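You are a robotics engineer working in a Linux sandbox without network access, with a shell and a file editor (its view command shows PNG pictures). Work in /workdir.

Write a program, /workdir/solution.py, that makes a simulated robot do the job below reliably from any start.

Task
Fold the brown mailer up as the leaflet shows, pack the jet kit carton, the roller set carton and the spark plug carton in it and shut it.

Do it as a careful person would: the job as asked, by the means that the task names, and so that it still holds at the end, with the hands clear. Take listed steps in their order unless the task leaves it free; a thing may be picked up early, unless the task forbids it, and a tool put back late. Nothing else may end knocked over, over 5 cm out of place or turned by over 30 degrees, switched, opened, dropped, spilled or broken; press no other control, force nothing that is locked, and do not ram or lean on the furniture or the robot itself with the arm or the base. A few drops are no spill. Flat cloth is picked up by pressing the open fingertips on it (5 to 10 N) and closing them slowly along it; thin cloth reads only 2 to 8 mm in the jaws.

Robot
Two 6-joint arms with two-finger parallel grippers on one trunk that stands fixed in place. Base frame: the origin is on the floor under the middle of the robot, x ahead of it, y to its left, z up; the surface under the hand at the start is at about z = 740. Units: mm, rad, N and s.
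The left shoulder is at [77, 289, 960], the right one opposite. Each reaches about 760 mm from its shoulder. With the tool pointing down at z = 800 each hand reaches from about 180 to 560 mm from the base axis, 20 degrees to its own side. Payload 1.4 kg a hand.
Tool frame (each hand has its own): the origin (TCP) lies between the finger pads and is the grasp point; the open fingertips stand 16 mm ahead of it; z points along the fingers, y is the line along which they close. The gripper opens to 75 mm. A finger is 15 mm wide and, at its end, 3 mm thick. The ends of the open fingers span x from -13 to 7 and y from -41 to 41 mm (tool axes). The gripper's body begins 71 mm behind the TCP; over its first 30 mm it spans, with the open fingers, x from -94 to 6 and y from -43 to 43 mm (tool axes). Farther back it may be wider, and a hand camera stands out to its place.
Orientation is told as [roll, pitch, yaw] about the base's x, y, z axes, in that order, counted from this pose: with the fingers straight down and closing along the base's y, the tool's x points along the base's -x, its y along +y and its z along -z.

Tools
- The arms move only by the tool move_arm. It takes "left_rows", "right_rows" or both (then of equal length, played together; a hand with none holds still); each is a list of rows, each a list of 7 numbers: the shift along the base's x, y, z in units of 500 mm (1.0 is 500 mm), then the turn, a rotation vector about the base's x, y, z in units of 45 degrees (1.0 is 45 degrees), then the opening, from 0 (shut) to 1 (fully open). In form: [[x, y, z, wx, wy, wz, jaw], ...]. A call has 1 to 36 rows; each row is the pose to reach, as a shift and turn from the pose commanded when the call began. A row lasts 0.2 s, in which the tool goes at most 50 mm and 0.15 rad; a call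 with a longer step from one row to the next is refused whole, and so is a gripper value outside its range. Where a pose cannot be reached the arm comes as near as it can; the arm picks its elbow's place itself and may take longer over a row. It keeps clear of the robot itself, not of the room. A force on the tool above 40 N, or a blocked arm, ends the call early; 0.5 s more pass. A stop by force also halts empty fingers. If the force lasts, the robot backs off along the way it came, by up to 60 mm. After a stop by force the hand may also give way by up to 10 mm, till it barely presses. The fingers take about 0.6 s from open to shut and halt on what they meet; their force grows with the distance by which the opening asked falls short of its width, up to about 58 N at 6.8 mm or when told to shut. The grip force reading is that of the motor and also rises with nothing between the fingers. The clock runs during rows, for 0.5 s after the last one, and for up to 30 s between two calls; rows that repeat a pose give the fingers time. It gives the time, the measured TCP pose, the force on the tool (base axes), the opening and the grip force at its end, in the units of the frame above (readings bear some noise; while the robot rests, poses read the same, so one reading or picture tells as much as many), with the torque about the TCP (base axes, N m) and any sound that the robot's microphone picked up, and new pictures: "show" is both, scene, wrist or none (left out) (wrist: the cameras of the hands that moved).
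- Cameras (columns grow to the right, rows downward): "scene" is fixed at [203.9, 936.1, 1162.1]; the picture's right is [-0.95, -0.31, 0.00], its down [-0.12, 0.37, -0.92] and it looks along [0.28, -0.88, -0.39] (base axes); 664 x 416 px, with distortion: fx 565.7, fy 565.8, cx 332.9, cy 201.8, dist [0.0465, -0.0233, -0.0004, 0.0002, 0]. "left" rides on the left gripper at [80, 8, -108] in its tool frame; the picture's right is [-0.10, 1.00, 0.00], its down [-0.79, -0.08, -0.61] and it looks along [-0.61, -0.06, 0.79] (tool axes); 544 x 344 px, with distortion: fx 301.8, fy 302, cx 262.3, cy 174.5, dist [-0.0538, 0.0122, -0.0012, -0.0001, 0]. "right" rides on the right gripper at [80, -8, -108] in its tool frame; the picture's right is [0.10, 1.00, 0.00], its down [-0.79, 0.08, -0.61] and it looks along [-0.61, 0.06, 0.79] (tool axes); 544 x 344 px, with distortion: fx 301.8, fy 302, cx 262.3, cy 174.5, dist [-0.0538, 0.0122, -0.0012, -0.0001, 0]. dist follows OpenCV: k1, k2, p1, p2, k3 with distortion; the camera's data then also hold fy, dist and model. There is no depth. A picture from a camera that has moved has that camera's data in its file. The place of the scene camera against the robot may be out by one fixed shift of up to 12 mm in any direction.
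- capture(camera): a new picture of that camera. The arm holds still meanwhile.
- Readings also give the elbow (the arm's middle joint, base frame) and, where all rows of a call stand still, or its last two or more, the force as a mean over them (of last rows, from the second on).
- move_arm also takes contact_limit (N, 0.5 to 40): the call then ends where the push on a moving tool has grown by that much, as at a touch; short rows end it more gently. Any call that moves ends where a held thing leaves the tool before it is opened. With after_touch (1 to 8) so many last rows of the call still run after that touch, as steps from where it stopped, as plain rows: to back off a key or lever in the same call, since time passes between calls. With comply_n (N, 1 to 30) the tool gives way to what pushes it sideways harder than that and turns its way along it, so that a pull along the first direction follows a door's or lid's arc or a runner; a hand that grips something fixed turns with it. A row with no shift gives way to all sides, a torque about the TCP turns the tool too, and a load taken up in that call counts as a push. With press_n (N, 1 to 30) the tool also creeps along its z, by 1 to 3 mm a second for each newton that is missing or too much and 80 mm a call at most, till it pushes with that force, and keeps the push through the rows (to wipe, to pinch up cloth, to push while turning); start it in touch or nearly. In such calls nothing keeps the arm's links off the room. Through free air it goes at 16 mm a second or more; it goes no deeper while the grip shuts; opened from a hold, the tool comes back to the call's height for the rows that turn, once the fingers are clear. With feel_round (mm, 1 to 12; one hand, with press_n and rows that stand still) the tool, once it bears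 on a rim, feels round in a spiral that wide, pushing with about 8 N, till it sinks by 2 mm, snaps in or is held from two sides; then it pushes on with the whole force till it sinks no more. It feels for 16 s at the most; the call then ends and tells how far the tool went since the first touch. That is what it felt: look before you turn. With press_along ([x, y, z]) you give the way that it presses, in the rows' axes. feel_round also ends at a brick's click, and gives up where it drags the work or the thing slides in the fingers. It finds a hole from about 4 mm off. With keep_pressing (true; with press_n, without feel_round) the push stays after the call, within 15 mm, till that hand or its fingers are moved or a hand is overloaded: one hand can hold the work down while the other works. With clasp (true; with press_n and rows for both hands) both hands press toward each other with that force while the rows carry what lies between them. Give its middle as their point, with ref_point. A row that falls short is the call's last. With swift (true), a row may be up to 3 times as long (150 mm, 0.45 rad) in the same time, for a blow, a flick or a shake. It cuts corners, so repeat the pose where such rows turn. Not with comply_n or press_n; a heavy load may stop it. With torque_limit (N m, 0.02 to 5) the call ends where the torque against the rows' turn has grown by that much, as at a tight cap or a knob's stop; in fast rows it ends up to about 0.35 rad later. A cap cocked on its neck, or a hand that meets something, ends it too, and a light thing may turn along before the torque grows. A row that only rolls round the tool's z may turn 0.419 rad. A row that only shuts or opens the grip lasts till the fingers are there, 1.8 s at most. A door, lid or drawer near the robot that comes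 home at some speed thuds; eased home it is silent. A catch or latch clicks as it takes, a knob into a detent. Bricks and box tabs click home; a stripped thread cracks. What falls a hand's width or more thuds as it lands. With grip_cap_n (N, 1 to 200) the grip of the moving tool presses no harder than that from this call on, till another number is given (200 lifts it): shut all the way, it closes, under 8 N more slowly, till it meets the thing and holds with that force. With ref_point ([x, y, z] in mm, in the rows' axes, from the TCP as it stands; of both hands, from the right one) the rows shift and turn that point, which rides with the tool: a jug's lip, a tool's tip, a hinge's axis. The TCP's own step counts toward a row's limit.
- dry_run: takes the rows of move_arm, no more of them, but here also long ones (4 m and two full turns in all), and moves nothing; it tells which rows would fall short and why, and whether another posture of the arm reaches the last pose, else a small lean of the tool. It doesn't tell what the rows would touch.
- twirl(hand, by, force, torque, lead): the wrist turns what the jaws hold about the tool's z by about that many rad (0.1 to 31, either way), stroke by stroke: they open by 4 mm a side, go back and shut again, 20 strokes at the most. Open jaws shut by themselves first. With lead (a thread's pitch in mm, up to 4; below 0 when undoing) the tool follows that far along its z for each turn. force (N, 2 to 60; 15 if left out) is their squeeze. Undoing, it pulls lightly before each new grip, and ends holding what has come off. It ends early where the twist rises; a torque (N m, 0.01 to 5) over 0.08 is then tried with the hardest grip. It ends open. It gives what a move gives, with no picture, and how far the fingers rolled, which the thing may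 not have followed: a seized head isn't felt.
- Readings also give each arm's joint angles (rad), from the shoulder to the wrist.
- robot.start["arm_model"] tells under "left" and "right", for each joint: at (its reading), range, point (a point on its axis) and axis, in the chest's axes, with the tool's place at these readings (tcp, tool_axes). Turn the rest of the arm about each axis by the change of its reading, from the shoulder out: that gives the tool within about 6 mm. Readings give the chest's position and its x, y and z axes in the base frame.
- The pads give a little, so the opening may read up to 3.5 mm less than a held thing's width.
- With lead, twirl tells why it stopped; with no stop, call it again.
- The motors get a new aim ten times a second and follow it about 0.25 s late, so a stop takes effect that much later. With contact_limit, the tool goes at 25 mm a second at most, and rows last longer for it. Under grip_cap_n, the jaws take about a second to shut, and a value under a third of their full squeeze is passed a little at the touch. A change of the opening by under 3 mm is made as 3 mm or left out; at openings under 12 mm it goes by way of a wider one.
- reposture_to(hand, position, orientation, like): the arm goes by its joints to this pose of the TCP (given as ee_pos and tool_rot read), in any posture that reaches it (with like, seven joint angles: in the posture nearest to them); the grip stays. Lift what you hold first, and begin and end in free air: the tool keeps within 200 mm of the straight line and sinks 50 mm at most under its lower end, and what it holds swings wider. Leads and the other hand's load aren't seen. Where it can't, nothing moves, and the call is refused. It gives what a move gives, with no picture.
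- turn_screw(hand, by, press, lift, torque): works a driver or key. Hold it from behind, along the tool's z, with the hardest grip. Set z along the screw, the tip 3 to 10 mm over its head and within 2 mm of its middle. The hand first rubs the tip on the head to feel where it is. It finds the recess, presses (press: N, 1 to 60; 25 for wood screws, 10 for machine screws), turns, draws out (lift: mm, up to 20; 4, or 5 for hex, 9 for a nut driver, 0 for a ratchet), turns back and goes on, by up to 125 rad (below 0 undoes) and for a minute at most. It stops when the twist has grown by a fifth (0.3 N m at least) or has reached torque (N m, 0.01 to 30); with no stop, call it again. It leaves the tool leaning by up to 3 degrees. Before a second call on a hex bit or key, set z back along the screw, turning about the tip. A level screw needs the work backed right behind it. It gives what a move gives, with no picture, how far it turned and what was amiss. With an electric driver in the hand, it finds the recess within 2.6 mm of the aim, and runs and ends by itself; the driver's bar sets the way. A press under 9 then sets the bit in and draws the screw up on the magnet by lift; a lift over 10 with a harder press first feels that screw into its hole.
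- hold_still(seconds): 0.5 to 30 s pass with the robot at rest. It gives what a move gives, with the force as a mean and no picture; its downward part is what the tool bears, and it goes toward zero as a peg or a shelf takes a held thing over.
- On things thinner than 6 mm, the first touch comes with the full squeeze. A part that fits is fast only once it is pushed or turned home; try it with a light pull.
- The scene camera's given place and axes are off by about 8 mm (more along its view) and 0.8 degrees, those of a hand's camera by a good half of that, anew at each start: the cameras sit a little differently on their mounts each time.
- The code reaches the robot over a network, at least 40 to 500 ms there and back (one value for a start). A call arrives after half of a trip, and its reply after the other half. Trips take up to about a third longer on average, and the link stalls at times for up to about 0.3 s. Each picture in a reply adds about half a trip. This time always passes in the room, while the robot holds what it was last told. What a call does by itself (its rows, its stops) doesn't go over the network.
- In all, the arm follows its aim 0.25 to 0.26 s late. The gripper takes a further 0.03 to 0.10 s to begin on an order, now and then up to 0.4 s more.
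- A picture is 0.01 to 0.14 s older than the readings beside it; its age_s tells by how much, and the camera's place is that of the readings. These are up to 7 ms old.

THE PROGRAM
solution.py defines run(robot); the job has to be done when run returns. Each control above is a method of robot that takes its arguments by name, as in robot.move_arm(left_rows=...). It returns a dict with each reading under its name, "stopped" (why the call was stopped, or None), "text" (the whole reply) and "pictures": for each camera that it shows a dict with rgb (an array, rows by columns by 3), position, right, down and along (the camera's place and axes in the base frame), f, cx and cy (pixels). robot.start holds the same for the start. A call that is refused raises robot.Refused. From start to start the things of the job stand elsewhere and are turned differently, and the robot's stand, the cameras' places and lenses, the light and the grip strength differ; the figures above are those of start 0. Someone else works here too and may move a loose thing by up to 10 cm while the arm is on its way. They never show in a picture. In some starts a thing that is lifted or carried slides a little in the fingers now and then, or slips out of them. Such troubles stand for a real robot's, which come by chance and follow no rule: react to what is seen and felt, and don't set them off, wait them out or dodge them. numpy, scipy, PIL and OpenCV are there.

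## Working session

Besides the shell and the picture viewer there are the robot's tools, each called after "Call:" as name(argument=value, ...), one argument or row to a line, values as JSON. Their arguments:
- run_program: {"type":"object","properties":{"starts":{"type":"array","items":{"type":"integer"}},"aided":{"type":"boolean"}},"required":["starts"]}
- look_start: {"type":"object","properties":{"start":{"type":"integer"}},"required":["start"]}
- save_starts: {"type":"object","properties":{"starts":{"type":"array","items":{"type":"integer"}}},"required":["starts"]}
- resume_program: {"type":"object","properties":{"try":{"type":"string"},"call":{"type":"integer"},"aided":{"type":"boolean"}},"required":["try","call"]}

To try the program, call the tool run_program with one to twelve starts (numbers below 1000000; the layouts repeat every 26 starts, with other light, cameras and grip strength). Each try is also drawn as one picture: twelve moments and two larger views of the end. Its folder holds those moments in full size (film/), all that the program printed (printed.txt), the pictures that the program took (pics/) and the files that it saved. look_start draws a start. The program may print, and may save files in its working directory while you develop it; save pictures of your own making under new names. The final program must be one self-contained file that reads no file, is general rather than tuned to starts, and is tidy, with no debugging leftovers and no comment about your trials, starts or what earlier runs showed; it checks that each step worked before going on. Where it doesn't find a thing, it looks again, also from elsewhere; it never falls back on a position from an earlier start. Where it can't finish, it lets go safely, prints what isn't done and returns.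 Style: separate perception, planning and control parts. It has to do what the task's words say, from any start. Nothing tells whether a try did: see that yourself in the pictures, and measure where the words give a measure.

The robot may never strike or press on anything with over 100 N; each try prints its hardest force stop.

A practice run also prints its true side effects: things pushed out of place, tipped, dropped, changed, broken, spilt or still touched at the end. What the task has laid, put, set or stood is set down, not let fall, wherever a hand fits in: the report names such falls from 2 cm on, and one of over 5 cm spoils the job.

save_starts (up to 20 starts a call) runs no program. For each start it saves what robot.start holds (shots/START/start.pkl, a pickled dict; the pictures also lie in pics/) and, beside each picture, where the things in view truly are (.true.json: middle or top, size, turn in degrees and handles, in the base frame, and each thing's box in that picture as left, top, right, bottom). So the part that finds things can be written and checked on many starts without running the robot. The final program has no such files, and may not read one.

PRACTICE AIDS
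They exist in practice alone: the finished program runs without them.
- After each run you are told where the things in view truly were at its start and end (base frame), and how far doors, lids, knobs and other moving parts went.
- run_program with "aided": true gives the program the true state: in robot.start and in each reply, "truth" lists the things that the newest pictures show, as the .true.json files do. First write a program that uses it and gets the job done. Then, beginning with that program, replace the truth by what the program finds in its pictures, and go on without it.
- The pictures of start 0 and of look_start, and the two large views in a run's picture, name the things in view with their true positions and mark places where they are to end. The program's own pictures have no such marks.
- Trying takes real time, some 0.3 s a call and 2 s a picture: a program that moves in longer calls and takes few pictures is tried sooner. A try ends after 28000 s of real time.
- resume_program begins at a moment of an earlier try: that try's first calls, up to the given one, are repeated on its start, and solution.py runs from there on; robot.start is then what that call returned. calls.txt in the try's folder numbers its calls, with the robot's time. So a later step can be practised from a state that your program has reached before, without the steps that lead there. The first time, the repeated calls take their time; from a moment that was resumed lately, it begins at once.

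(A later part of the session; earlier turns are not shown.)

Call:
run_program(
  starts=[78,54,85,64,60,71],
  aided=true,
)

```text
start 78: the program ran to its end; ended at 701 s after 324 calls; force stops 0; side effects: spares box right side is still touched; spares box right inner is still touched; picture: runs/057_start78/film.png
truly, at the start (base frame, mm): brown mailer middle [437.0, -18.0, 741.0], turned -115.0 degrees; jet kit carton middle [391.0, 440.0, 748.0], turned 58.0 degrees; brown mailer inside top [441.0, -19.0, 743.0], turned -115.0 degrees; roller set carton middle [488.0, -307.0, 749.0], turned 85.0 degrees; spark plug carton middle [394.0, -336.0, 750.0], turned -95.0 degrees; brown mailer front wall middle [349.0, 23.0, 741.0], turned to 0.0 degrees (shut 90.0, open 0.0); brown mailer right front ear middle [296.0, -93.0, 741.0], turned to -0.0 degrees (shut 90.0, open 0.0); brown mailer right wall top middle [362.0, -181.0, 741.0], turned to 0.0 degrees (shut 90.0, open 0.0); brown mailer right outer wall middle [379.0, -145.0, 741.0], turned to 0.0 degrees (shut 90.0, open 0.0); brown mailer right inner wall middle [346.0, -217.0, 741.0], turned to 0.0 degrees (shut 90.0, open 0.0); brown mailer left front ear middle [403.0, 139.0, 741.0], turned to -0.0 degrees (shut 90.0, open 0.0); brown mailer right back ear middle [472.0, -174.0, 741.0], turned to 0.0 degrees (shut 90.0, open 0.0); brown mailer left outer wall middle [496.0, 109.0, 741.0], turned to 0.0 degrees (shut 90.0, open 0.0); brown mailer left wall top middle [513.0, 146.0, 741.0], turned to 0.0 degrees (shut 90.0, open 0.0); brown mailer back wall middle [526.0, -59.0, 741.0], turned to -0.0 degrees (shut 90.0, open 0.0); brown mailer left inner wall middle [529.0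, 181.0, 741.0], turned to 0.0 degrees (shut 90.0, open 0.0)
truly, at the end (base frame, mm): brown mailer middle [393.0, 16.0, 741.0], turned -95.0 degrees; jet kit carton middle [391.0, 440.0, 748.0], turned 58.0 degrees; brown mailer inside top [397.0, 16.0, 743.0], turned -95.0 degrees; roller set carton middle [488.0, -307.0, 749.0], turned 85.0 degrees; spark plug carton middle [394.0, -336.0, 750.0], turned -95.0 degrees; brown mailer right inner wall middle [384.0, -80.0, 781.0], turned to 110.9 degrees (shut 90.0, open 0.0); brown mailer right outer wall middle [384.0, -86.0, 778.0], turned to 90.3 degrees (shut 90.0, open 0.0); brown mailer right front ear middle [348.0, -80.0, 778.0], turned to 89.9 degrees (shut 90.0, open 0.0); brown mailer right wall top middle [384.0, -83.0, 816.0], turned to 69.2 degrees (shut 90.0, open 0.0); brown mailer right back ear middle [422.0, -87.0, 780.0], turned to 89.9 degrees (shut 90.0, open 0.0); brown mailer front wall middle [330.0, 22.0, 778.0], turned to 86.5 degrees (shut 90.0, open 0.0); brown mailer right lid wing middle [460.0, -110.0, 874.0], turned to 0.0 degrees (shut 90.0, open 0.0); brown mailer back wall middle [459.0, 10.0, 778.0], turned to 82.9 degrees (shut 90.0, open 0.0); brown mailer lid middle [471.0, 9.0, 873.0], turned to 0.2 degrees (shut 90.0, open 0.0); brown mailer left front ear middle [367.0, 120.0, 778.0], turned to 87.8 degrees (shut 90.0, open 0.0); brown mailer left back ear middle [441.0, 113.0, 780.0], turned to 88.0 degrees (shut 90.0, open 0.0)
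truly, parts that move: brown mailer front wall turns from 90 (shut) to 0 (open) degrees: 0 at the start, 0 to 147.1 on the way, 86.5 at the end; brown mailer right front ear turns from 90 (shut) to 0 (open) degrees: -0 at the start, -27.9 to 148.8 on the way, 89.9 at the end; brown mailer right wall top turns from 90 (shut) to 0 (open) degrees: 0 at the start, 0 to 98.6 on the way, 69.2 at the end; brown mailer right outer wall turns from 90 (shut) to 0 (open) degrees: 0 at the start, 0 to 90.4 on the way, 90.3 at the end; brown mailer right inner wall turns from 90 (shut) to 0 (open) degrees: 0 at the start, 0 to 111.3 on the way, 110.9 at the end; brown mailer left front ear turns from 90 (shut) to 0 (open) degrees: -0 at the start, -27.9 to 148.4 on the way, 87.8 at the end; brown mailer right back ear turns from 90 (shut) to 0 (open) degrees: 0 at the start, -0.3 to 164.5 on the way, 89.9 at the end; brown mailer left outer wall turns from 90 (shut) to 0 (open) degrees: 0 at the start, 0 to 90.4 on the way, 51.5 at the end
TROUBLE 9 roll the left side wall the left side wall does not lock
t None calls 324 cpu 13 MB 173

start 54: the program ran to its end; ended at 615 s after 327 calls; force stops 0; side effects: spares box right side is still touched; spares box right inner is still touched; picture: runs/057_start54/film.png
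truly, at the start (base frame, mm): brown mailer middle [306.0, 158.0, 741.0], turned -70.0 degrees; jet kit carton middle [351.0, 485.0, 748.0], turned -101.0 degrees; brown mailer inside top [309.0, 159.0, 743.0], turned -70.0 degrees; roller set carton middle [490.0, -228.0, 749.0], turned 68.0 degrees; spark plug carton middle [300.0, -173.0, 750.0], turned -156.0 degrees; brown mailer back wall middle [398.0, 192.0, 741.0], turned to -0.0 degrees (shut 90.0, open 0.0); brown mailer right front ear middle [259.0, 5.0, 741.0], turned to -0.0 degrees (shut 90.0, open 0.0); brown mailer left outer wall middle [257.0, 289.0, 741.0], turned to 0.0 degrees (shut 90.0, open 0.0); brown mailer left back ear middle [352.0, 311.0, 741.0], turned to 0.0 degrees (shut 90.0, open 0.0); brown mailer right wall top middle [368.0, -11.0, 741.0], turned to 0.0 degrees (shut 90.0, open 0.0); brown mailer left wall top middle [244.0, 327.0, 741.0], turned to 0.0 degrees (shut 90.0, open 0.0); brown mailer right inner wall middle [381.0, -48.0, 741.0], turned to 0.0 degrees (shut 90.0, open 0.0); brown mailer right outer wall middle [354.0, 26.0, 741.0], turned to 0.0 degrees (shut 90.0, open 0.0); brown mailer front wall middle [214.0, 124.0, 741.0], turned to 0.0 degrees (shut 90.0, open 0.0); brown mailer left front ear middle [171.0, 244.0, 741.0], turned to -0.0 degrees (shut 90.0, open 0.0); brown mailer left inner wall middle [230.0, 363.0, 741.0], turned to 0.0 degrees (shut 90.0, open 0.0)
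truly, at the end (base frame, mm): brown mailer middle [368.0, 41.0, 741.0], turned -91.0 degrees; jet kit carton middle [351.0, 485.0, 748.0], turned -101.0 degrees; brown mailer inside top [372.0, 41.0, 743.0], turned -91.0 degrees; roller set carton middle [490.0, -228.0, 749.0], turned 68.0 degrees; spark plug carton middle [440.0, -333.0, 750.0], turned 175.0 degrees; brown mailer right inner wall middle [366.0, -56.0, 781.0], turned to 112.7 degrees (shut 90.0, open 0.0); brown mailer right outer wall middle [366.0, -63.0, 778.0], turned to 90.1 degrees (shut 90.0, open 0.0); brown mailer right front ear middle [330.0, -59.0, 778.0], turned to 89.7 degrees (shut 90.0, open 0.0); brown mailer right wall top middle [366.0, -59.0, 816.0], turned to 67.2 degrees (shut 90.0, open 0.0); brown mailer right back ear middle [405.0, -60.0, 780.0], turned to 89.7 degrees (shut 90.0, open 0.0); brown mailer front wall middle [305.0, 42.0, 778.0], turned to 86.3 degrees (shut 90.0, open 0.0); brown mailer right lid wing middle [444.0, -80.0, 873.0], turned to -0.0 degrees (shut 90.0, open 0.0); brown mailer back wall middle [435.0, 39.0, 778.0], turned to 82.8 degrees (shut 90.0, open 0.0); brown mailer lid middle [447.0, 39.0, 873.0], turned to -0.1 degrees (shut 90.0, open 0.0); brown mailer left front ear middle [335.0, 142.0, 778.0], turned to 87.9 degrees (shut 90.0, open 0.0); brown mailer left back ear middle [409.0, 140.0, 780.0], turned to 88.6 degrees (shut 90.0, open 0.0)
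truly, parts that move: brown mailer back wall turns from 90 (shut) to 0 (open) degrees: -0 at the start, -0 to 90.4 on the way, 82.8 at the end; brown mailer right front ear turns from 90 (shut) to 0 (open) degrees: -0 at the start, -27.9 to 149.3 on the way, 89.7 at the end; brown mailer left outer wall turns from 90 (shut) to 0 (open) degrees: 0 at the start, 0 to 90.4 on the way, 51.5 at the end; brown mailer left back ear turns from 90 (shut) to 0 (open) degrees: 0 at the start, 0 to 161.1 on the way, 88.6 at the end; brown mailer right wall top turns from 90 (shut) to 0 (open) degrees: 0 at the start, 0 to 98.9 on the way, 67.2 at the end; brown mailer left wall top turns from 90 (shut) to 0 (open) degrees: 0 at the start, 0 to 74.3 on the way, 40.9 at the end; brown mailer right inner wall turns from 90 (shut) to 0 (open) degrees: 0 at the start, 0 to 113.2 on the way, 112.7 at the end; brown mailer right outer wall turns from 90 (shut) to 0 (open) degrees: 0 at the start, 0 to 90.4 on the way, 90.1 at the end
TROUBLE 9 roll the left side wall the left side wall does not lock
t None calls 327 cpu 12 MB 172

start 85: the program ran to its end; ended at 655 s after 313 calls; force stops 0; side effects: spares box right side is still touched; spares box right inner is still touched; picture: runs/057_start85/film.png
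truly, at the start (base frame, mm): brown mailer middle [397.0, 48.0, 741.0], turned -114.0 degrees; jet kit carton middle [420.0, 351.0, 748.0], turned 20.0 degrees; brown mailer inside top [401.0, 46.0, 743.0], turned -114.0 degrees; roller set carton middle [538.0, -277.0, 749.0], turned -152.0 degrees; spark plug carton middle [484.0, -396.0, 750.0], turned -176.0 degrees; brown mailer front wall middle [308.0, 88.0, 741.0], turned to 0.0 degrees (shut 90.0, open 0.0); brown mailer left front ear middle [361.0, 204.0, 741.0], turned to -0.0 degrees (shut 90.0, open 0.0); brown mailer left outer wall middle [455.0, 175.0, 741.0], turned to 0.0 degrees (shut 90.0, open 0.0); brown mailer right front ear middle [257.0, -29.0, 741.0], turned to -0.0 degrees (shut 90.0, open 0.0); brown mailer right inner wall middle [307.0, -152.0, 741.0], turned to 0.0 degrees (shut 90.0, open 0.0); brown mailer right wall top middle [323.0, -117.0, 741.0], turned to 0.0 degrees (shut 90.0, open 0.0); brown mailer right outer wall middle [340.0, -80.0, 741.0], turned to 0.0 degrees (shut 90.0, open 0.0); brown mailer left wall top middle [471.0, 212.0, 741.0], turned to 0.0 degrees (shut 90.0, open 0.0); brown mailer back wall middle [487.0, 7.0, 741.0], turned to -0.0 degrees (shut 90.0, open 0.0); brown mailer right back ear middle [433.0, -109.0, 741.0], turned to 0.0 degrees (shut 90.0, open 0.0); brown mailer left inner wall middle [487.0, 247.0, 741.0], turned to 0.0 degrees (shut 90.0, open 0.0)
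truly, at the end (base frame, mm): brown mailer middle [395.0, -1.0, 741.0], turned -93.0 degrees; jet kit carton middle [420.0, 351.0, 748.0], turned 20.0 degrees; brown mailer inside top [399.0, -2.0, 743.0], turned -93.0 degrees; roller set carton middle [538.0, -277.0, 749.0], turned -152.0 degrees; spark plug carton middle [484.0, -396.0, 750.0], turned -176.0 degrees; brown mailer right inner wall middle [391.0, -98.0, 781.0], turned to 111.4 degrees (shut 90.0, open 0.0); brown mailer right outer wall middle [390.0, -105.0, 778.0], turned to 90.1 degrees (shut 90.0, open 0.0); brown mailer right front ear middle [355.0, -100.0, 778.0], turned to 89.7 degrees (shut 90.0, open 0.0); brown mailer right wall top middle [390.0, -101.0, 816.0], turned to 68.6 degrees (shut 90.0, open 0.0); brown mailer right back ear middle [429.0, -103.0, 780.0], turned to 89.7 degrees (shut 90.0, open 0.0); brown mailer front wall middle [331.0, 1.0, 778.0], turned to 86.6 degrees (shut 90.0, open 0.0); brown mailer right lid wing middle [468.0, -124.0, 874.0], turned to -0.0 degrees (shut 90.0, open 0.0); brown mailer back wall middle [461.0, -4.0, 778.0], turned to 82.9 degrees (shut 90.0, open 0.0); brown mailer lid middle [473.0, -5.0, 873.0], turned to -0.1 degrees (shut 90.0, open 0.0); brown mailer left front ear middle [364.0, 101.0, 778.0], turned to 88.1 degrees (shut 90.0, open 0.0); brown mailer left back ear middle [438.0, 98.0, 780.0], turned to 87.1 degrees (shut 90.0, open 0.0)
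truly, parts that move: brown mailer front wall turns from 90 (shut) to 0 (open) degrees: 0 at the start, 0 to 147 on the way, 86.6 at the end; brown mailer left front ear turns from 90 (shut) to 0 (open) degrees: -0 at the start, -27.9 to 149 on the way, 88.1 at the end; brown mailer left outer wall turns from 90 (shut) to 0 (open) degrees: 0 at the start, 0 to 90.4 on the way, 51.5 at the end; brown mailer right front ear turns from 90 (shut) to 0 (open) degrees: -0 at the start, -27.9 to 148.7 on the way, 89.7 at the end; brown mailer right inner wall turns from 90 (shut) to 0 (open) degrees: 0 at the start, 0 to 111.6 on the way, 111.4 at the end; brown mailer right wall top turns from 90 (shut) to 0 (open) degrees: 0 at the start, 0 to 98.9 on the way, 68.6 at the end; brown mailer right outer wall turns from 90 (shut) to 0 (open) degrees: 0 at the start, 0 to 90.4 on the way, 90.1 at the end; brown mailer left wall top turns from 90 (shut) to 0 (open) degrees: 0 at the start, 0 to 84.6 on the way, 46.3 at the end
TROUBLE 9 roll the left side wall the left side wall does not lock
t None calls 313 cpu 12 MB 174

start 64: the program ran to its end; ended at 747 s after 341 calls; force stops 0; side effects: spares box right side is still touched; spares box right inner is still touched; picture: runs/057_start64/film.png
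truly, at the start (base frame, mm): brown mailer middle [419.0, 26.0, 741.0], turned -118.0 degrees; jet kit carton middle [389.0, 355.0, 748.0], turned 180.0 degrees; brown mailer inside top [423.0, 24.0, 743.0], turned -118.0 degrees; roller set carton middle [485.0, -378.0, 749.0], turned 172.0 degrees; spark plug carton middle [313.0, -344.0, 750.0], turned -139.0 degrees; brown mailer right inner wall middle [315.0, -167.0, 741.0], turned to 0.0 degrees (shut 90.0, open 0.0); brown mailer right wall top middle [334.0, -133.0, 741.0], turned to 0.0 degrees (shut 90.0, open 0.0); brown mailer right outer wall middle [353.0, -98.0, 741.0], turned to 0.0 degrees (shut 90.0, open 0.0); brown mailer right back ear middle [444.0, -133.0, 741.0], turned to 0.0 degrees (shut 90.0, open 0.0); brown mailer front wall middle [333.0, 72.0, 741.0], turned to 0.0 degrees (shut 90.0, open 0.0); brown mailer left front ear middle [395.0, 184.0, 741.0], turned to -0.0 degrees (shut 90.0, open 0.0); brown mailer right front ear middle [274.0, -41.0, 741.0], turned to -0.0 degrees (shut 90.0, open 0.0); brown mailer right lid wing middle [534.0, -172.0, 741.0], turned to 0.0 degrees (shut 90.0, open 0.0); brown mailer left outer wall middle [486.0, 149.0, 741.0], turned to 0.0 degrees (shut 90.0, open 0.0); brown mailer back wall middle [506.0, -21.0, 741.0], turned to -0.0 degrees (shut 90.0, open 0.0); brown mailer left wall top middle [505.0, 184.0, 741.0], turned to 0.0 degrees (shut 90.0, open 0.0)
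truly, at the end (base frame, mm): brown mailer middle [401.0, 8.0, 741.0], turned -95.0 degrees; jet kit carton middle [389.0, 355.0, 748.0], turned 180.0 degrees; brown mailer inside top [405.0, 8.0, 743.0], turned -95.0 degrees; roller set carton middle [485.0, -378.0, 749.0], turned 172.0 degrees; spark plug carton middle [313.0, -344.0, 750.0], turned -139.0 degrees; brown mailer right inner wall middle [392.0, -88.0, 779.0], turned to 98.1 degrees (shut 90.0, open 0.0); brown mailer right front ear middle [357.0, -89.0, 778.0], turned to 89.7 degrees (shut 90.0, open 0.0); brown mailer right outer wall middle [392.0, -95.0, 778.0], turned to 90.1 degrees (shut 90.0, open 0.0); brown mailer right wall top middle [392.0, -91.0, 815.0], turned to 82.2 degrees (shut 90.0, open 0.0); brown mailer right back ear middle [426.0, -95.0, 777.0], turned to 89.7 degrees (shut 90.0, open 0.0); brown mailer front wall middle [338.0, 13.0, 778.0], turned to 88.1 degrees (shut 90.0, open 0.0); brown mailer right lid wing middle [452.0, -116.0, 875.0], turned to -0.0 degrees (shut 90.0, open 0.0); brown mailer back wall middle [462.0, 3.0, 778.0], turned to 89.9 degrees (shut 90.0, open 0.0); brown mailer lid middle [462.0, 3.0, 874.0], turned to -0.1 degrees (shut 90.0, open 0.0); brown mailer left front ear middle [374.0, 111.0, 778.0], turned to 89.1 degrees (shut 90.0, open 0.0); brown mailer left back ear middle [443.0, 105.0, 777.0], turned to 89.3 degrees (shut 90.0, open 0.0)
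truly, parts that move: brown mailer right inner wall turns from 90 (shut) to 0 (open) degrees: 0 at the start, 0 to 99 on the way, 98.1 at the end; brown mailer right wall top turns from 90 (shut) to 0 (open) degrees: 0 at the start, 0 to 98.6 on the way, 82.2 at the end; brown mailer right outer wall turns from 90 (shut) to 0 (open) degrees: 0 at the start, 0 to 90.3 on the way, 90.1 at the end; brown mailer right back ear turns from 90 (shut) to 0 (open) degrees: 0 at the start, 0 to 163 on the way, 89.7 at the end; brown mailer front wall turns from 90 (shut) to 0 (open) degrees: 0 at the start, 0 to 147 on the way, 88.1 at the end; brown mailer left front ear turns from 90 (shut) to 0 (open) degrees: -0 at the start, -27.9 to 150.7 on the way, 89.1 at the end; brown mailer right front ear turns from 90 (shut) to 0 (open) degrees: -0 at the start, -27.9 to 149.4 on the way, 89.7 at the end; brown mailer right lid wing turns from 90 (shut) to 0 (open) degrees: 0 at the start, 0 to 0 on the way, -0 at the end
TROUBLE 9 roll the left side wall the left side wall does not lock
t None calls 341 cpu 13 MB 176

start 60: the program ran to its end; ended at 749 s after 333 calls; force stops 0; side effects: spares box right side is still touched; spares box right inner is still touched; picture: runs/057_start60/film.png
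truly, at the start (base frame, mm): brown mailer middle [392.0, -59.0, 741.0], turned -117.0 degrees; jet kit carton middle [432.0, 313.0, 748.0], turned -168.0 degrees; brown mailer inside top [395.0, -61.0, 743.0], turned -117.0 degrees; roller set carton middle [492.0, -377.0, 749.0], turned -78.0 degrees; spark plug carton middle [314.0, -368.0, 750.0], turned -36.0 degrees; brown mailer right inner wall middle [292.0, -254.0, 741.0], turned to 0.0 degrees (shut 90.0, open 0.0); brown mailer right wall top middle [310.0, -219.0, 741.0], turned to 0.0 degrees (shut 90.0, open 0.0); brown mailer front wall middle [304.0, -15.0, 741.0], turned to 0.0 degrees (shut 90.0, open 0.0); brown mailer right outer wall middle [328.0, -184.0, 741.0], turned to 0.0 degrees (shut 90.0, open 0.0); brown mailer right back ear middle [420.0, -217.0, 741.0], turned to 0.0 degrees (shut 90.0, open 0.0); brown mailer left front ear middle [363.0, 99.0, 741.0], turned to -0.0 degrees (shut 90.0, open 0.0); brown mailer right front ear middle [248.0, -129.0, 741.0], turned to -0.0 degrees (shut 90.0, open 0.0); brown mailer right lid wing middle [511.0, -253.0, 741.0], turned to 0.0 degrees (shut 90.0, open 0.0); brown mailer left outer wall middle [455.0, 66.0, 741.0], turned to 0.0 degrees (shut 90.0, open 0.0); brown mailer left wall top middle [473.0, 101.0, 741.0], turned to 0.0 degrees (shut 90.0, open 0.0); brown mailer back wall middle [479.0, -103.0, 741.0], turned to -0.0 degrees (shut 90.0, open 0.0)
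truly, at the end (base frame, mm): brown mailer middle [408.0, -28.0, 741.0], turned -94.0 degrees; jet kit carton middle [432.0, 313.0, 748.0], turned -168.0 degrees; brown mailer inside top [412.0, -28.0, 743.0], turned -94.0 degrees; roller set carton middle [492.0, -377.0, 749.0], turned -78.0 degrees; spark plug carton middle [314.0, -368.0, 750.0], turned -36.0 degrees; brown mailer right inner wall middle [401.0, -124.0, 780.0], turned to 100.4 degrees (shut 90.0, open 0.0); brown mailer right outer wall middle [400.0, -131.0, 778.0], turned to 90.1 degrees (shut 90.0, open 0.0); brown mailer right wall top middle [401.0, -127.0, 815.0], turned to 79.9 degrees (shut 90.0, open 0.0); brown mailer right front ear middle [366.0, -125.0, 778.0], turned to 89.7 degrees (shut 90.0, open 0.0); brown mailer right back ear middle [437.0, -130.0, 778.0], turned to 89.7 degrees (shut 90.0, open 0.0); brown mailer front wall middle [345.0, -23.0, 778.0], turned to 87.9 degrees (shut 90.0, open 0.0); brown mailer right lid wing middle [469.0, -152.0, 874.0], turned to -0.0 degrees (shut 90.0, open 0.0); brown mailer back wall middle [472.0, -32.0, 778.0], turned to 86.3 degrees (shut 90.0, open 0.0); brown mailer lid middle [478.0, -33.0, 874.0], turned to 0.1 degrees (shut 90.0, open 0.0); brown mailer left front ear middle [380.0, 75.0, 778.0], turned to 88.6 degrees (shut 90.0, open 0.0); brown mailer left back ear middle [451.0, 70.0, 778.0], turned to 88.5 degrees (shut 90.0, open 0.0)
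truly, parts that move: brown mailer right inner wall turns from 90 (shut) to 0 (open) degrees: 0 at the start, 0 to 109.2 on the way, 100.4 at the end; brown mailer right wall top turns from 90 (shut) to 0 (open) degrees: 0 at the start, 0 to 99.3 on the way, 79.9 at the end; brown mailer front wall turns from 90 (shut) to 0 (open) degrees: 0 at the start, 0 to 147.5 on the way, 87.9 at the end; brown mailer right outer wall turns from 90 (shut) to 0 (open) degrees: 0 at the start, 0 to 90.4 on the way, 90.1 at the end; brown mailer right back ear turns from 90 (shut) to 0 (open) degrees: 0 at the start, 0 to 166.7 on the way, 89.7 at the end; brown mailer left front ear turns from 90 (shut) to 0 (open) degrees: -0 at the start, -29.2 to 149.5 on the way, 88.6 at the end; brown mailer right front ear turns from 90 (shut) to 0 (open) degrees: -0 at the start, -29.2 to 149.3 on the way, 89.7 at the end; brown mailer right lid wing turns from 90 (shut) to 0 (open) degrees: 0 at the start, 0 to 0 on the way, -0 at the end
TROUBLE 9 roll the left side wall the left side wall does not lock
t None calls 333 cpu 13 MB 174

start 71: the program ran to its end; ended at 985 s after 499 calls; force stops 0; side effects: none; picture: runs/057_start71/film.png
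truly, at the start (base frame, mm): brown mailer middle [411.0, 5.0, 741.0], turned -116.0 degrees; jet kit carton middle [368.0, 418.0, 748.0], turned 32.0 degrees; brown mailer inside top [415.0, 4.0, 743.0], turned -116.0 degrees; roller set carton middle [513.0, -265.0, 749.0], turned -37.0 degrees; spark plug carton middle [420.0, -312.0, 750.0], turned -68.0 degrees; brown mailer right inner wall middle [315.0, -191.0, 741.0], turned to 0.0 degrees (shut 90.0, open 0.0); brown mailer front wall middle [323.0, 48.0, 741.0], turned to 0.0 degrees (shut 90.0, open 0.0); brown mailer right wall top middle [332.0, -156.0, 741.0], turned to 0.0 degrees (shut 90.0, open 0.0); brown mailer right outer wall middle [350.0, -120.0, 741.0], turned to 0.0 degrees (shut 90.0, open 0.0); brown mailer left front ear middle [381.0, 162.0, 741.0], turned to -0.0 degrees (shut 90.0, open 0.0); brown mailer right back ear middle [442.0, -152.0, 741.0], turned to 0.0 degrees (shut 90.0, open 0.0); brown mailer left outer wall middle [473.0, 131.0, 741.0], turned to 0.0 degrees (shut 90.0, open 0.0); brown mailer right front ear middle [268.0, -67.0, 741.0], turned to -0.0 degrees (shut 90.0, open 0.0); brown mailer left wall top middle [490.0, 167.0, 741.0], turned to 0.0 degrees (shut 90.0, open 0.0); brown mailer right lid wing middle [533.0, -188.0, 741.0], turned to 0.0 degrees (shut 90.0, open 0.0); brown mailer back wall middle [499.0, -38.0, 741.0], turned to -0.0 degrees (shut 90.0, open 0.0)
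truly, at the end (base frame, mm): brown mailer middle [443.0, 59.0, 741.0], turned -88.0 degrees; jet kit carton middle [441.0, 90.0, 751.0], turned 2.0 degrees; brown mailer inside top [447.0, 59.0, 743.0], turned -88.0 degrees; roller set carton middle [449.0, 10.0, 752.0], turned 2.0 degrees; spark plug carton middle [445.0, 54.0, 753.0], turned 2.0 degrees; brown mailer tuck flap middle [486.0, 60.0, 950.0], turned to 66.2 degrees (shut 90.0, open 0.0); brown mailer left lid wing middle [481.0, 149.0, 877.0], turned to 96.2 degrees (shut 90.0, open 0.0); brown mailer right lid wing middle [503.0, -57.0, 875.0], turned to 23.3 degrees (shut 90.0, open 0.0); brown mailer left inner wall middle [440.0, 173.0, 812.0], turned to 68.7 degrees (shut 90.0, open 0.0); brown mailer right wall top middle [446.0, -41.0, 815.0], turned to 82.4 degrees (shut 90.0, open 0.0); brown mailer left wall top middle [439.0, 209.0, 801.0], turned to 48.8 degrees (shut 90.0, open 0.0); brown mailer lid middle [510.0, 61.0, 874.0], turned to -4.1 degrees (shut 90.0, open 0.0); brown mailer left front ear middle [405.0, 159.0, 778.0], turned to 86.9 degrees (shut 90.0, open 0.0); brown mailer right front ear middle [410.0, -42.0, 778.0], turned to 89.5 degrees (shut 90.0, open 0.0); brown mailer right inner wall middle [445.0, -38.0, 779.0], turned to 97.0 degrees (shut 90.0, open 0.0); brown mailer right outer wall middle [446.0, -45.0, 778.0], turned to 89.7 degrees (shut 90.0, open 0.0)
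truly, parts that move: brown mailer right inner wall turns from 90 (shut) to 0 (open) degrees: 0 at the start, 0 to 104 on the way, 97 at the end; brown mailer front wall turns from 90 (shut) to 0 (open) degrees: 0 at the start, 0 to 147.1 on the way, 87.8 at the end; brown mailer right wall top turns from 90 (shut) to 0 (open) degrees: 0 at the start, 0 to 99.2 on the way, 82.4 at the end; brown mailer right outer wall turns from 90 (shut) to 0 (open) degrees: 0 at the start, 0 to 90.3 on the way, 89.7 at the end; brown mailer left front ear turns from 90 (shut) to 0 (open) degrees: -0 at the start, -27.9 to 147.1 on the way, 86.9 at the end; brown mailer right back ear turns from 90 (shut) to 0 (open) degrees: 0 at the start, -0.3 to 164.9 on the way, 89.5 at the end; brown mailer left outer wall turns from 90 (shut) to 0 (open) degrees: 0 at the start, 0 to 90.3 on the way, 49.6 at the end; brown mailer right front ear turns from 90 (shut) to 0 (open) degrees: -0 at the start, -27.9 to 150.8 on the way, 89.5 at the end
TROUBLE 15 fold the right wing the right wing does not stay folded
t None calls 499 cpu 17 MB 195
```

```bash
cd /workdir; ls; wc -l src/*
```

```text
__pycache__
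build.py
cal.py
det.py
dev.py
ed.py
film.py
geo.py
harness.py
main.py
mock.py
mockall.sh
mv.py
pics
plot.py
runs
shots
solution.py
src
start0
steps.py
tmp
tools.py
vis.py
x.py
  111 src/10_head.py
  130 src/20_arm.py
   96 src/25_things.py
  200 src/30_view.py
  143 src/35_table.py
  197 src/50_plan.py
  219 src/60_control.py
  154 src/70_look.py
  325 src/80_walls.py
  208 src/85_pack.py
  129 src/90_job.py
 1912 total
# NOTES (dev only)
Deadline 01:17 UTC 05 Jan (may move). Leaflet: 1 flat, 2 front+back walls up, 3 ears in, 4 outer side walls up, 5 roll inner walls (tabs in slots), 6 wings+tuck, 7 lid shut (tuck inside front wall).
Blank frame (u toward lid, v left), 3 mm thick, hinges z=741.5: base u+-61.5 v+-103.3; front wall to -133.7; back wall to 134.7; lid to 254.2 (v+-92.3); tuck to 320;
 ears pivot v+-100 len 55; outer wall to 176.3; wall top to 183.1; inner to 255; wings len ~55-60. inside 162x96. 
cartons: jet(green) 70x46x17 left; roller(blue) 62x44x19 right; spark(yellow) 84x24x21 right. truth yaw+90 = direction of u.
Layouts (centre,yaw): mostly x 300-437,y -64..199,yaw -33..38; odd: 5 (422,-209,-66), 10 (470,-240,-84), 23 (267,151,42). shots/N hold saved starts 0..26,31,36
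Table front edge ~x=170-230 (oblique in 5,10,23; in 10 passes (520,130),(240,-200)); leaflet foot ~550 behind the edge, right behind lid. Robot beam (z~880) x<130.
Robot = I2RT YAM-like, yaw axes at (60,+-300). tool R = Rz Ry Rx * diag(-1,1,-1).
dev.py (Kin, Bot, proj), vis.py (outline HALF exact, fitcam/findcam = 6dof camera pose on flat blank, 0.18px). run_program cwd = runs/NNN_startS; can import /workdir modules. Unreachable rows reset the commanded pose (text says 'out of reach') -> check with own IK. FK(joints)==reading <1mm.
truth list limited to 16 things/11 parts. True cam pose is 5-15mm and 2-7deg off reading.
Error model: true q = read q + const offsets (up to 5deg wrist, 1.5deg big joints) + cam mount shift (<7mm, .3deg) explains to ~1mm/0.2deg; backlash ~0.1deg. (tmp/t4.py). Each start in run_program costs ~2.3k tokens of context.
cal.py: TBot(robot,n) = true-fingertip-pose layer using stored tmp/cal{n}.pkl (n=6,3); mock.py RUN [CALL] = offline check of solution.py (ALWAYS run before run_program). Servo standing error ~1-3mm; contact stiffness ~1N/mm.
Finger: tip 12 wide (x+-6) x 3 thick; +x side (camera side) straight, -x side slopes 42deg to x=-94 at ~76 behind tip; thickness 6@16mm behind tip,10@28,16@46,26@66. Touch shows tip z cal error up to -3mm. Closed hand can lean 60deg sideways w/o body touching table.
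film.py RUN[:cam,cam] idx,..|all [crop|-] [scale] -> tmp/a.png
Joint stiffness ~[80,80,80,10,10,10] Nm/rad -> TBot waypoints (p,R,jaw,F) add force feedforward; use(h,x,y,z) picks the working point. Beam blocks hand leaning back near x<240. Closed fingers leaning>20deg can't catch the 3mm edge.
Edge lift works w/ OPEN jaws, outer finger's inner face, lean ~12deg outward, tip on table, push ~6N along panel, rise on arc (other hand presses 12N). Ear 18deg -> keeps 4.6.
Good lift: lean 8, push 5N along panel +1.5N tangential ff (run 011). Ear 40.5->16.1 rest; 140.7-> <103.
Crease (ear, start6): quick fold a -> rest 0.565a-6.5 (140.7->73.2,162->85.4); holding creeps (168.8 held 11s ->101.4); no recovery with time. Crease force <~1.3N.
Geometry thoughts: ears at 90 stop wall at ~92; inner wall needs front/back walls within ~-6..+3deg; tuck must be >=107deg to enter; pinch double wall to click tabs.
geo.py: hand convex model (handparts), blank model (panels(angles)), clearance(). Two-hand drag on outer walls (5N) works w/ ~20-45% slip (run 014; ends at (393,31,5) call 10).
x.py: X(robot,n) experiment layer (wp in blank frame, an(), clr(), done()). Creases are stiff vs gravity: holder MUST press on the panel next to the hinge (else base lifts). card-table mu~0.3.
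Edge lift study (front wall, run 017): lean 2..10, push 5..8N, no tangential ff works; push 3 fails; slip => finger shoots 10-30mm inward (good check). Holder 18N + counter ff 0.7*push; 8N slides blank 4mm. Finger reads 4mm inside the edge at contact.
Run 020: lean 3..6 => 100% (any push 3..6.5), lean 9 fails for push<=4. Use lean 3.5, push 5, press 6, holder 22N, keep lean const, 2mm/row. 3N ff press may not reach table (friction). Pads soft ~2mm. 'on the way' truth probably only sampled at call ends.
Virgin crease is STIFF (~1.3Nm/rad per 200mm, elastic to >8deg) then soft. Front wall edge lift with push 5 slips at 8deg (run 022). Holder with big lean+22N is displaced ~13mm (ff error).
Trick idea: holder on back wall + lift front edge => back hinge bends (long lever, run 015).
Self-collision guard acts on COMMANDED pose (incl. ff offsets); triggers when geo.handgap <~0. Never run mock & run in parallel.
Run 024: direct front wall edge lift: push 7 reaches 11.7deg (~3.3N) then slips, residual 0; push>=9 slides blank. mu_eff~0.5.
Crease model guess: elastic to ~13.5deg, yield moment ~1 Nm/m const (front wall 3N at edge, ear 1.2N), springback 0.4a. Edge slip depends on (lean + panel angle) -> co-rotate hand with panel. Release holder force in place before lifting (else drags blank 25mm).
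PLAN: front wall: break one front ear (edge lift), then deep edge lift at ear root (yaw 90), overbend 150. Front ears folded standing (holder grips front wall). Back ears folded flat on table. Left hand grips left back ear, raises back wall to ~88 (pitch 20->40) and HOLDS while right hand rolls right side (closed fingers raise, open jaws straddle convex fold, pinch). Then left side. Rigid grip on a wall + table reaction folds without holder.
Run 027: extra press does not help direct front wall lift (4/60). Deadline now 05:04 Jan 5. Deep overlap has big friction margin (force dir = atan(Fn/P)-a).
Run 029: single-finger holder has no torsion capacity: push must point AT the holder, else blank turns. Real push = nominal - ~2.5N joint friction. mock.py now takes real call numbers.
```

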